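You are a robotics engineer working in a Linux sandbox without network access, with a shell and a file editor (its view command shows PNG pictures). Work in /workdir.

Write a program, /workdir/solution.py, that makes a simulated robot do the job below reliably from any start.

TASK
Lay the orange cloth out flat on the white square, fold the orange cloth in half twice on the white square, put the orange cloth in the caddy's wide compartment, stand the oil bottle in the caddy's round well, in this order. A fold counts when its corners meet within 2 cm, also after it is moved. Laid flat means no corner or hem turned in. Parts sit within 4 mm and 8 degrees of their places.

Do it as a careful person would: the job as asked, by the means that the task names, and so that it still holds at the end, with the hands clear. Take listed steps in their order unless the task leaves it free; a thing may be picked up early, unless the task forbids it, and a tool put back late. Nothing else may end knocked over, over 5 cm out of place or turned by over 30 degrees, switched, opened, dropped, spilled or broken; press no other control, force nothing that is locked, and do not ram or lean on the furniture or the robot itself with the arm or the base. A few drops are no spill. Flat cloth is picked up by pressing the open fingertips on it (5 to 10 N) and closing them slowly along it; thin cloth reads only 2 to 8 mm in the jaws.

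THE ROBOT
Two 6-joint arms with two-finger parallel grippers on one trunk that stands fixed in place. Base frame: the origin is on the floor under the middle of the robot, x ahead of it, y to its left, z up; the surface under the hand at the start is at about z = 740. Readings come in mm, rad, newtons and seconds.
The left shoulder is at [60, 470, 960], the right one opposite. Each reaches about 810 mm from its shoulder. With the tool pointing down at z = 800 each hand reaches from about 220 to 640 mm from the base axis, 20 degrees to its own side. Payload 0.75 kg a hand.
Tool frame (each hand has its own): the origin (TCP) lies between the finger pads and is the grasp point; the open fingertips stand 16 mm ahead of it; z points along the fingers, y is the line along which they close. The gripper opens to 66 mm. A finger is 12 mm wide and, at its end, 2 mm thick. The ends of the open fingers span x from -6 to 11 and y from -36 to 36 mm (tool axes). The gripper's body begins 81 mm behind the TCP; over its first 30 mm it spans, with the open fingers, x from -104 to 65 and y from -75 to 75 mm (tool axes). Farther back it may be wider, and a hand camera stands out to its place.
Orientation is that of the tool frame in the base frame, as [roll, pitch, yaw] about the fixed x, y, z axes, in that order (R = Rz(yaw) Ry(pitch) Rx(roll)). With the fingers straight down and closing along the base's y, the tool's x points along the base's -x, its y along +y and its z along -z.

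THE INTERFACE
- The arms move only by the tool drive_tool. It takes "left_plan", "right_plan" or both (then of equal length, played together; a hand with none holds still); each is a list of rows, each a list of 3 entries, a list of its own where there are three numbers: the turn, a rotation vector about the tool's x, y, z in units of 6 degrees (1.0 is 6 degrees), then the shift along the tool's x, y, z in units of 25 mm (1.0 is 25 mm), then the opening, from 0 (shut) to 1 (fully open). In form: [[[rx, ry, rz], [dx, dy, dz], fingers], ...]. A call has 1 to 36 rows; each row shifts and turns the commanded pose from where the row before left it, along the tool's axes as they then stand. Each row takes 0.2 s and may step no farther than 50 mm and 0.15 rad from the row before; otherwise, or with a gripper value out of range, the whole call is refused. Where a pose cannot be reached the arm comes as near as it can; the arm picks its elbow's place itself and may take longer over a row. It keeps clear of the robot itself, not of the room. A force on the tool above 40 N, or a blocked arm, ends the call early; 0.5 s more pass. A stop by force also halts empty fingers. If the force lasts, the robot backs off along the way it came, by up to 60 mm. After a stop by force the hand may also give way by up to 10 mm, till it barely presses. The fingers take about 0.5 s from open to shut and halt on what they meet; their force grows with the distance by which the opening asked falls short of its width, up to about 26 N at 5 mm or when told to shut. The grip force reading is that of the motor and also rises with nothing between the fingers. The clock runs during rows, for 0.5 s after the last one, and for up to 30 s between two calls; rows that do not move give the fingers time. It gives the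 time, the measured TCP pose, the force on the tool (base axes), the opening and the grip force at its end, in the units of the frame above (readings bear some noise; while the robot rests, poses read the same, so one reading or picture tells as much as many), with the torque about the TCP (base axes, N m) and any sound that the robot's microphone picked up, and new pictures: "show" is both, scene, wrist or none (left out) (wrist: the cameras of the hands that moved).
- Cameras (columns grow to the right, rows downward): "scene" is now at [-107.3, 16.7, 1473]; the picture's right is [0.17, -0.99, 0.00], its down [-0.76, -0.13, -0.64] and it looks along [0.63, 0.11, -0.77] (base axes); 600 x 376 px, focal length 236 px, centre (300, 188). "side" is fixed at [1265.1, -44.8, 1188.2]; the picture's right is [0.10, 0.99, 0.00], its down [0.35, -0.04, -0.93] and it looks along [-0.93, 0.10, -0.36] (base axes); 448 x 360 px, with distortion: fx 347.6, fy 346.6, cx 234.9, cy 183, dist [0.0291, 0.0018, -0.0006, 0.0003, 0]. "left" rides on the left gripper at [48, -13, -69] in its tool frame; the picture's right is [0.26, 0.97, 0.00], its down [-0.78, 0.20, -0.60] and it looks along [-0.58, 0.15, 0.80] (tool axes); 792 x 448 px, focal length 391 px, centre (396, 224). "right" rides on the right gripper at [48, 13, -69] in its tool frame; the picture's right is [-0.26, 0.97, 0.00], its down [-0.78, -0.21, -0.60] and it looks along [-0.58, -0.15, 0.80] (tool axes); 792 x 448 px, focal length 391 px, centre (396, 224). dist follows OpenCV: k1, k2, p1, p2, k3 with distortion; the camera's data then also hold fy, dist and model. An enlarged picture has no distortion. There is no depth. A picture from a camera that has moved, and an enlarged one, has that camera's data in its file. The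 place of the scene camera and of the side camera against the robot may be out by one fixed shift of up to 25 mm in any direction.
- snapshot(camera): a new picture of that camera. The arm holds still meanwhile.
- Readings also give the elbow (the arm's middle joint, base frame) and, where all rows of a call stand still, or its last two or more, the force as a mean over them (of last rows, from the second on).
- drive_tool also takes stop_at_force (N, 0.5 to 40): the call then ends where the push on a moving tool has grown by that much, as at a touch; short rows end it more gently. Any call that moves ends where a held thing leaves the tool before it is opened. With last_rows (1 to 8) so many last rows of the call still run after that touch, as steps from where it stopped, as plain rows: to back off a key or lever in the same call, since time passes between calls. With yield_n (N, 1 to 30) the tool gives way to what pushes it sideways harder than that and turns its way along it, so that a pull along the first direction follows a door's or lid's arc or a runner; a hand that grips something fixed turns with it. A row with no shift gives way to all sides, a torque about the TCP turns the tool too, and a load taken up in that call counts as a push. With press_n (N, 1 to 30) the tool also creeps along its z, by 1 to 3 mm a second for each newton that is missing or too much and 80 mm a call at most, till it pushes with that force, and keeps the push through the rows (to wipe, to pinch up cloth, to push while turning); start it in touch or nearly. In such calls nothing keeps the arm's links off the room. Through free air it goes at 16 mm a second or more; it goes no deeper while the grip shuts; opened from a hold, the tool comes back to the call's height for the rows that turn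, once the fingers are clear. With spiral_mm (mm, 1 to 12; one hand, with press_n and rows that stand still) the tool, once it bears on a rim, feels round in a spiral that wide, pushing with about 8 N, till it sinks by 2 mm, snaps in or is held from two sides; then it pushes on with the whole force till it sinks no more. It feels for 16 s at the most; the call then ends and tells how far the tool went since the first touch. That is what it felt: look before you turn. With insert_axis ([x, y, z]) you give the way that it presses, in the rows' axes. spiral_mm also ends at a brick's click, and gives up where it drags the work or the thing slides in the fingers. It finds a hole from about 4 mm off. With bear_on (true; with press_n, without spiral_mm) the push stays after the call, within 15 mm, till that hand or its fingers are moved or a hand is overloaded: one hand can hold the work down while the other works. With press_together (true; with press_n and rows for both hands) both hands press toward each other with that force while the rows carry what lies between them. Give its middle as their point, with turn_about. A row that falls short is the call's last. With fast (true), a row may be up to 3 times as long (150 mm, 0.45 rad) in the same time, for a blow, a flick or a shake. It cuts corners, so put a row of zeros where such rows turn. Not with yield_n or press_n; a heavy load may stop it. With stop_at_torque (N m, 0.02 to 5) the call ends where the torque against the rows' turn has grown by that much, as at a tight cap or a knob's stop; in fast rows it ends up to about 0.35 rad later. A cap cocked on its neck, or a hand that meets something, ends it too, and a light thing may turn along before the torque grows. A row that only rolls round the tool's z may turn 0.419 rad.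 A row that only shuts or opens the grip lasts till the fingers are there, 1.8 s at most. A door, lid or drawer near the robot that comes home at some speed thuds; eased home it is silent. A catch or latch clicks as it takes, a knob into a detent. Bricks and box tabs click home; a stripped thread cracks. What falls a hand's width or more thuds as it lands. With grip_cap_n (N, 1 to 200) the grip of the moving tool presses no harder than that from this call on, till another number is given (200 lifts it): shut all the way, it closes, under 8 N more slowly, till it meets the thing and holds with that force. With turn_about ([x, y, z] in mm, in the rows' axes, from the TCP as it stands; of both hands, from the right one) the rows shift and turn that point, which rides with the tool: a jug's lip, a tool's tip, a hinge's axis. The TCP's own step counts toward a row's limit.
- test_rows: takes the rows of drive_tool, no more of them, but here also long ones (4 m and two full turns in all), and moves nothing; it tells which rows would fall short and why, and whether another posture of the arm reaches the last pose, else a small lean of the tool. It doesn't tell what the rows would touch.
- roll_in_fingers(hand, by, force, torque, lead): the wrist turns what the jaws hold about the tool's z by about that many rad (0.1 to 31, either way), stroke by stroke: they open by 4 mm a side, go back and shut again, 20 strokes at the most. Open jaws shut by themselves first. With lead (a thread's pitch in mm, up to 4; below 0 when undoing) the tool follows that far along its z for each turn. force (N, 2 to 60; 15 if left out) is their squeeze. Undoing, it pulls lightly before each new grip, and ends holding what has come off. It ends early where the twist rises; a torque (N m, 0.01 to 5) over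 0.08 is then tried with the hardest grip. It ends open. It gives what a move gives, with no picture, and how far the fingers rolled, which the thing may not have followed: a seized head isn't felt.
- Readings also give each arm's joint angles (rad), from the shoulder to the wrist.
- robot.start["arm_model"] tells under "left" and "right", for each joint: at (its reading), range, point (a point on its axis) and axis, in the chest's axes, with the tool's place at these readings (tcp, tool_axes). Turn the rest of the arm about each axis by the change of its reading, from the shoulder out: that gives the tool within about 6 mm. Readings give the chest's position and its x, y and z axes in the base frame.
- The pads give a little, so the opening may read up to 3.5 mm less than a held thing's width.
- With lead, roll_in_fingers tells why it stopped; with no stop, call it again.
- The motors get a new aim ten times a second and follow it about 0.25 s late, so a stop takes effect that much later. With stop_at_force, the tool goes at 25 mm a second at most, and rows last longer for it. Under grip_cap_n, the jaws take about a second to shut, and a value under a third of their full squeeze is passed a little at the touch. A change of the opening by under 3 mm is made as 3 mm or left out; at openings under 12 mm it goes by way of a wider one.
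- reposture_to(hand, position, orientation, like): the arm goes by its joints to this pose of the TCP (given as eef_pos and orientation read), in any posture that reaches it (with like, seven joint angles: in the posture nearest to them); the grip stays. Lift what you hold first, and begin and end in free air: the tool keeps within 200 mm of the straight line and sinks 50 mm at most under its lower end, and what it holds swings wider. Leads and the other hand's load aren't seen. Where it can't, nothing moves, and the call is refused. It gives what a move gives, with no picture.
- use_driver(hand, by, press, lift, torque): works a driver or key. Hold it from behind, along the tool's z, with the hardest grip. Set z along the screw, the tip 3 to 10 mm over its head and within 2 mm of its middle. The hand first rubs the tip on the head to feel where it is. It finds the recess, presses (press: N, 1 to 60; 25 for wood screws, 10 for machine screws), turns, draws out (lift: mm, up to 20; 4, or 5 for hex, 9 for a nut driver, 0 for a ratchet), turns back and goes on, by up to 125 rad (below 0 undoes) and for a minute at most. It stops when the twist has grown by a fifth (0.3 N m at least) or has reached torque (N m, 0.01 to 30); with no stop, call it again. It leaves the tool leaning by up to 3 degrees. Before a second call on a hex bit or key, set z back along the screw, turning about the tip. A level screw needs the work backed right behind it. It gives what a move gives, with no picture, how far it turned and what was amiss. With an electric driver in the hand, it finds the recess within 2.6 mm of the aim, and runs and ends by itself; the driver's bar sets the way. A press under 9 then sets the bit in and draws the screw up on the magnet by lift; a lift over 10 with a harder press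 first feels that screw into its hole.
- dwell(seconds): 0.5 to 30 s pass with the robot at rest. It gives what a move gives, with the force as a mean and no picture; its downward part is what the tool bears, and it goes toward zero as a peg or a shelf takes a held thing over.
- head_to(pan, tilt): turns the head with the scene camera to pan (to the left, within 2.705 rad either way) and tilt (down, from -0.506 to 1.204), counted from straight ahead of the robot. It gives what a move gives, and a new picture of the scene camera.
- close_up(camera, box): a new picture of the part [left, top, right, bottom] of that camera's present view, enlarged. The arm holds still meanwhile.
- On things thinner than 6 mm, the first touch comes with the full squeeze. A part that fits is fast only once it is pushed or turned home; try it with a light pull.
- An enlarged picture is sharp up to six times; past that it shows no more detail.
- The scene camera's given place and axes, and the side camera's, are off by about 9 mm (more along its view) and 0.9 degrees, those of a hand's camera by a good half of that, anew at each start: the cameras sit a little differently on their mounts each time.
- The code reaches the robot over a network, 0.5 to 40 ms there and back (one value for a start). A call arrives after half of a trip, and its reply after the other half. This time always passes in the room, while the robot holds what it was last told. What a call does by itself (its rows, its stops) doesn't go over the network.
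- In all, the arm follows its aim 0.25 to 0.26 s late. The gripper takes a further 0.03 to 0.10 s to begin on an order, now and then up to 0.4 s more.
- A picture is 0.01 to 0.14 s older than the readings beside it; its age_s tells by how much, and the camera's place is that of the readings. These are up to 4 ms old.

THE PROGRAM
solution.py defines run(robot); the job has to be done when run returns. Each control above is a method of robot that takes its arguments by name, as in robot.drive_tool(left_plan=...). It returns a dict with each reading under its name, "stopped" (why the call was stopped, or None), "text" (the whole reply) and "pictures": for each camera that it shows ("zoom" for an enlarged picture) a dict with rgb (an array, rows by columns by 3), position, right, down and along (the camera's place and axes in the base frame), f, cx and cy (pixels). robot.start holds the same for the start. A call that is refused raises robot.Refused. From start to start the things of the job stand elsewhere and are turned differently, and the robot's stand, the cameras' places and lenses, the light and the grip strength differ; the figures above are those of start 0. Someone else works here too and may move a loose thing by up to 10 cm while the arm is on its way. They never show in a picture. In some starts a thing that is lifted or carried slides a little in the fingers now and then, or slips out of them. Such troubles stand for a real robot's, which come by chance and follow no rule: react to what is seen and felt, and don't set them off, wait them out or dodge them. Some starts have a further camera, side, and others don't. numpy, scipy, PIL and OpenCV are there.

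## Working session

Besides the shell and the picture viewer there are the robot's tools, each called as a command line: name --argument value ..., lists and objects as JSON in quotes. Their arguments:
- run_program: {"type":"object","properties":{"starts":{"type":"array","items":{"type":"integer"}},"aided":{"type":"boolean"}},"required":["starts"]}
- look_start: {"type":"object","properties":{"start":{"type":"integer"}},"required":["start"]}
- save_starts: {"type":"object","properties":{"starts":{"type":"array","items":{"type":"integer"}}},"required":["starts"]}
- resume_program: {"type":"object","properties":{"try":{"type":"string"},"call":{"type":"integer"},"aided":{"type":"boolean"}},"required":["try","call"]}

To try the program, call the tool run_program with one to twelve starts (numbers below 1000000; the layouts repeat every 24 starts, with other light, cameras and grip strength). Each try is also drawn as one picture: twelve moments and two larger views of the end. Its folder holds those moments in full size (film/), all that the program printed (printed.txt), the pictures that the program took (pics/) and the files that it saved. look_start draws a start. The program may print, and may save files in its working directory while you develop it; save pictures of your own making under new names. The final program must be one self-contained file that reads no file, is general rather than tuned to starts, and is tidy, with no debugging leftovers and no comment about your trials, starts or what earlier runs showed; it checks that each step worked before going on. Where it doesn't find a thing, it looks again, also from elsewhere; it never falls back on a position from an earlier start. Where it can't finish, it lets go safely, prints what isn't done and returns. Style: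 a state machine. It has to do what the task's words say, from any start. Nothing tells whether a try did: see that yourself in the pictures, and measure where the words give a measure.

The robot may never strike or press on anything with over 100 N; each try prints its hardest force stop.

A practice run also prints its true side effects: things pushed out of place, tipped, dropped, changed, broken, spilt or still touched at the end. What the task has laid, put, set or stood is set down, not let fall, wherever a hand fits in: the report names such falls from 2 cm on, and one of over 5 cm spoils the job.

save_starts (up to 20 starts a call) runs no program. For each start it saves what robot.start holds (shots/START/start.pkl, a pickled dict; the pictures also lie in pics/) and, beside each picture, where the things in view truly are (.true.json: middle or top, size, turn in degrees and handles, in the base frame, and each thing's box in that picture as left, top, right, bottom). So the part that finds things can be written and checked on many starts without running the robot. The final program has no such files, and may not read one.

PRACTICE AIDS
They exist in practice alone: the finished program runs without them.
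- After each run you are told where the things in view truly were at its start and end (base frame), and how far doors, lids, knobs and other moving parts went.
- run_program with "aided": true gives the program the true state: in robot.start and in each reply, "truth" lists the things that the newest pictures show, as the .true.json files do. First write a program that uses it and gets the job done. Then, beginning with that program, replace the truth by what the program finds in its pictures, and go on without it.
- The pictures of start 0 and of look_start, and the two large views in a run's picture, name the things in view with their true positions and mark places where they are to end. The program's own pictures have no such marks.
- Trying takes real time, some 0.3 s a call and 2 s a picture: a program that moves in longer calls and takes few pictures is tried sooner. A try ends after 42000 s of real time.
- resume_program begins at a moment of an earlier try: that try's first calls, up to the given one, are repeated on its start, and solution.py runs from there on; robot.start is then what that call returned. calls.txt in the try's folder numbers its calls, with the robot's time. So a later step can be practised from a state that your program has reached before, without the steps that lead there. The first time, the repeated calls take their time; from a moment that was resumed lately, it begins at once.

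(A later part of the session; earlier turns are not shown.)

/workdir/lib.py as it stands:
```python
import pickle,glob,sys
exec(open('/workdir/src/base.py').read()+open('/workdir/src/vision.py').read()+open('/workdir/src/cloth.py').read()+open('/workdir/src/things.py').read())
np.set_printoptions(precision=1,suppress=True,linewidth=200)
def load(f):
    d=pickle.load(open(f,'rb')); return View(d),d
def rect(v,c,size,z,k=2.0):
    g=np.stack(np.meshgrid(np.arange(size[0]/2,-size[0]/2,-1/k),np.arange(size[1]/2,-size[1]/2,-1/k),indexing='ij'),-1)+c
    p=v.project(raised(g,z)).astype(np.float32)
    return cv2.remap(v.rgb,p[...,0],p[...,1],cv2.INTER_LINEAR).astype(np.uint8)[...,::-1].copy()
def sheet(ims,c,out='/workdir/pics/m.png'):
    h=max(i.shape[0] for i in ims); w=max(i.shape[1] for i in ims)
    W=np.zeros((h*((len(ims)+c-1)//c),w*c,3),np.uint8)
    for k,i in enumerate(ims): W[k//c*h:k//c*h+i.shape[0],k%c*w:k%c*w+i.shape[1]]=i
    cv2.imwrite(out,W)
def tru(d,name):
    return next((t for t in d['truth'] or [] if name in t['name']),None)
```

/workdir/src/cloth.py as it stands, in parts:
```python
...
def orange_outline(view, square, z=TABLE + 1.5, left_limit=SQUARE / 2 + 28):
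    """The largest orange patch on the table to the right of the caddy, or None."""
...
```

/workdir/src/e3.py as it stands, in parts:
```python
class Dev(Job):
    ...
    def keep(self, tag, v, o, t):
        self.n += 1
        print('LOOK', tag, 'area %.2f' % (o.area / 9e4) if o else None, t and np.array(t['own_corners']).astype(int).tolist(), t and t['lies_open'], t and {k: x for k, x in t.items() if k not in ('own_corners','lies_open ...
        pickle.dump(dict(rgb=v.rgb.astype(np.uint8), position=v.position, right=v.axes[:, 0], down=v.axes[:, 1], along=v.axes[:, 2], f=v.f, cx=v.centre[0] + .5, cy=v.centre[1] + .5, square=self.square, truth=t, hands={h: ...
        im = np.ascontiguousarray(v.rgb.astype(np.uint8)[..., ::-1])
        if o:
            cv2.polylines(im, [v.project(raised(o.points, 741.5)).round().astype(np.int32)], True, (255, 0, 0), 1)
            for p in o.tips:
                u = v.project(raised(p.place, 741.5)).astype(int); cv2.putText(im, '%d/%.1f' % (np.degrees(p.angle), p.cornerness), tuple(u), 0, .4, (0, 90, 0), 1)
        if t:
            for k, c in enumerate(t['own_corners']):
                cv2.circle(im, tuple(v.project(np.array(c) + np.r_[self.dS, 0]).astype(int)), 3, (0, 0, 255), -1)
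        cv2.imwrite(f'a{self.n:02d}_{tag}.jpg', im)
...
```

View /workdir/pics/m.png

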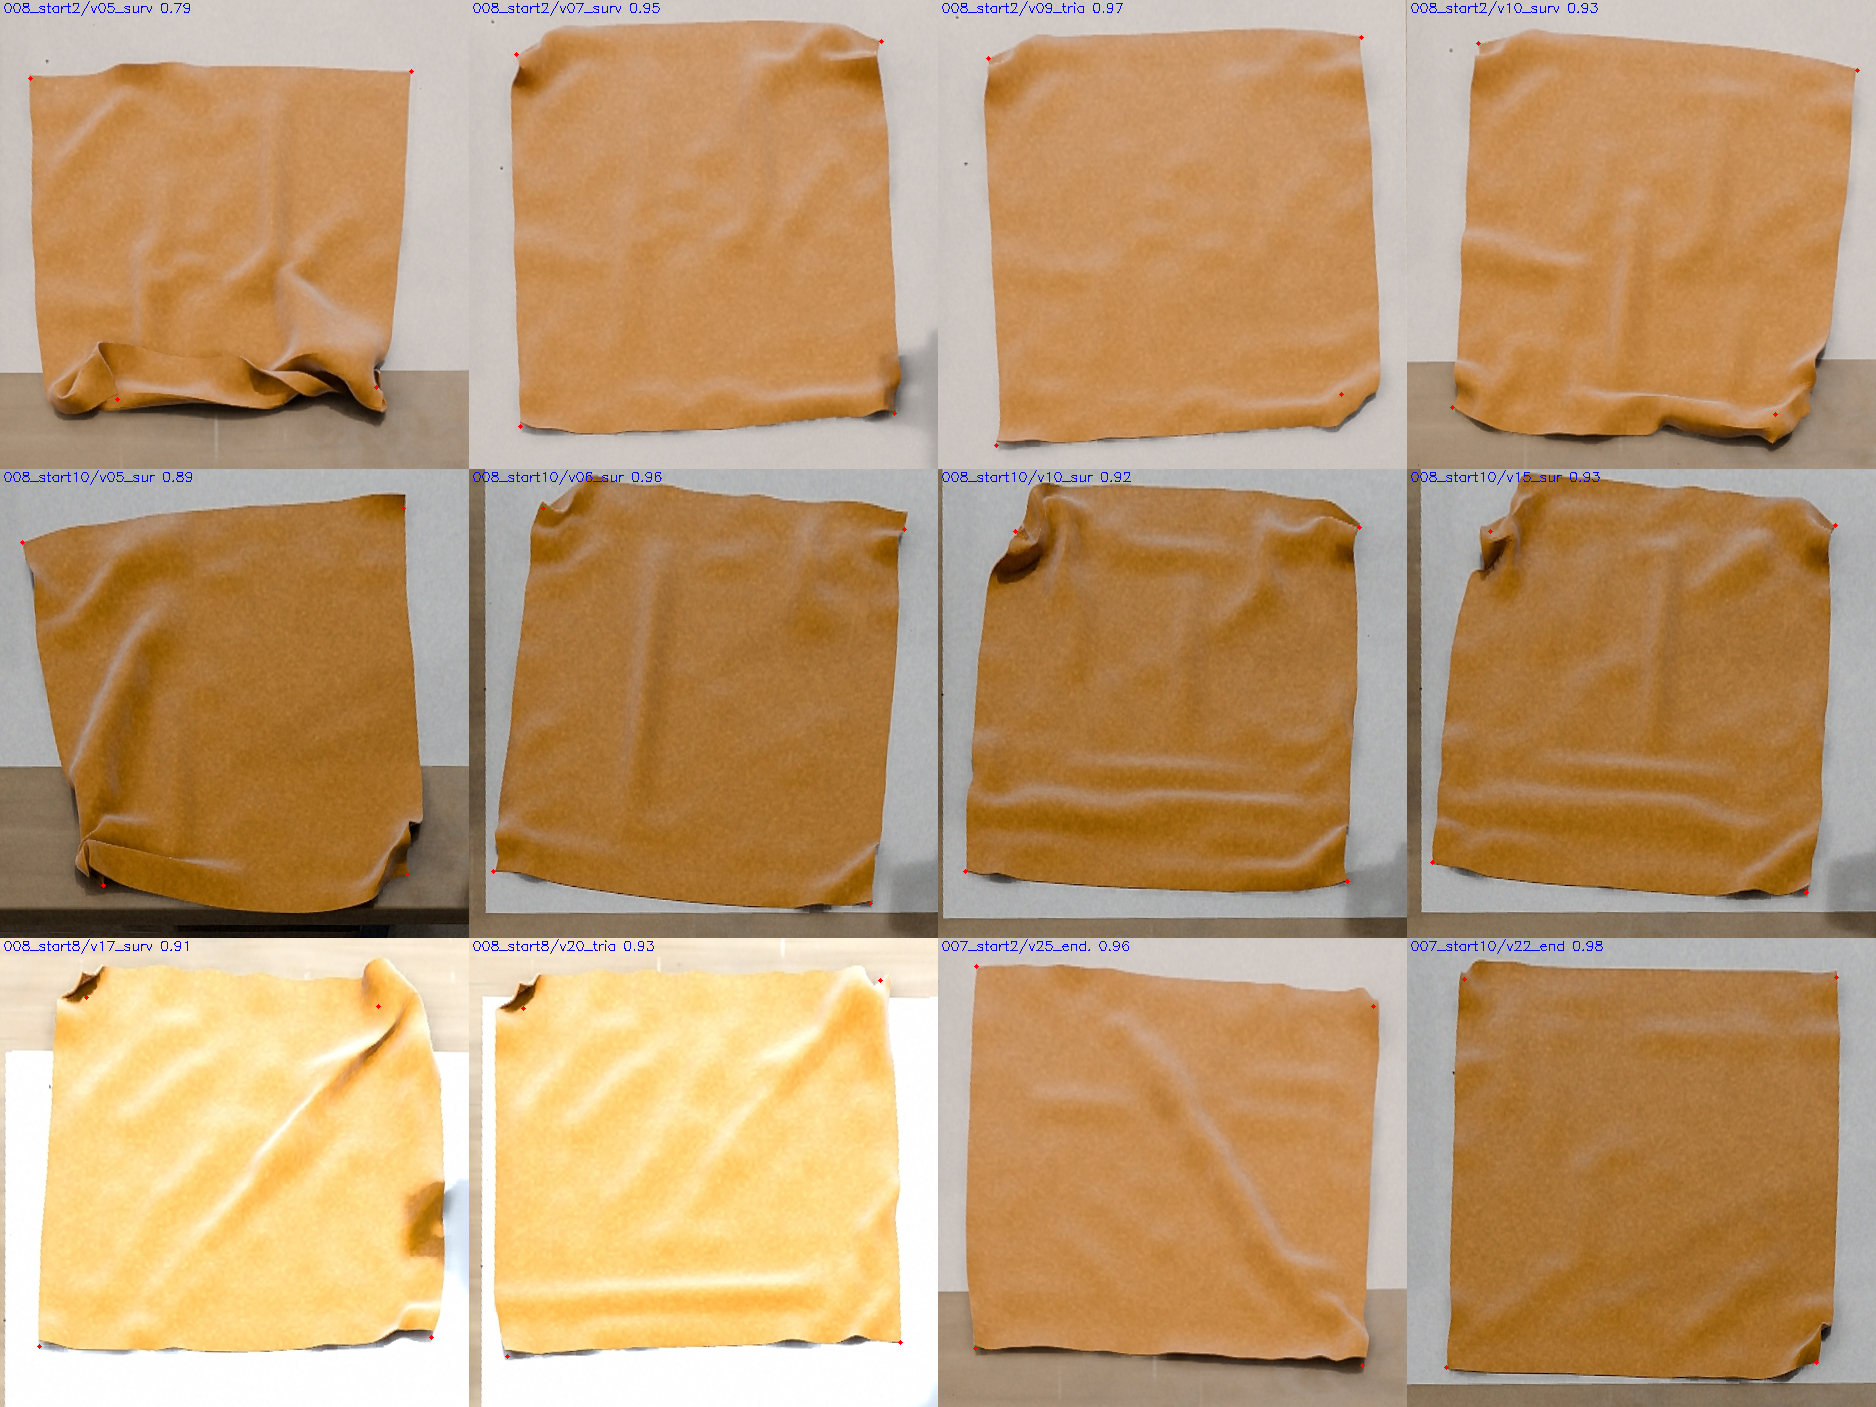

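```bash
cd /workdir
python3 - <<'P'
from lib import *
ims=[];seen=set()
for f in sorted(glob.glob('runs/008_start*/v02_*'))+sorted(glob.glob('runs/007_start*/v01_*'))+sorted(glob.glob('runs/006_start*/v01_*')):
    s=f.split('/')[1][9:]
    if s in seen: continue
    v,d=load(f)
    if 'square' not in d: continue
    o=orange_outline(v,d['square'])
    if o is None: continue
    seen.add(s); C=np.array(d['truth']['own_corners'])+np.r_[d['dS'],0]; k=1.3
    im=rect(v,o.middle,(260,300),741,k); px=lambda c:(int((150-(c[1]-o.middle[1]))*k),int((130-(c[0]-o.middle[0]))*k))
    cv2.polylines(im,[np.array([px(p) for p in o.points])],True,(255,0,0),1)
    for c in C: cv2.circle(im,px(c),3,(0,0,255) if c[2]<746 else (255,0,255),-1)
    for t in o.tips:
        if t.cornerness>.15: cv2.putText(im,'%d/%.1f %d,%d'%(np.degrees(t.angle),t.cornerness,*t.runs),(max(0,min(px(t.place)[0]-30,280)),px(t.place)[1]-4),0,.4,(0,60,0),1)
    cv2.putText(im,s,(3,12),0,.5,(0,0,0),1); ims.append(im)
sheet(ims,5)
P
```

```text
(no output)
```

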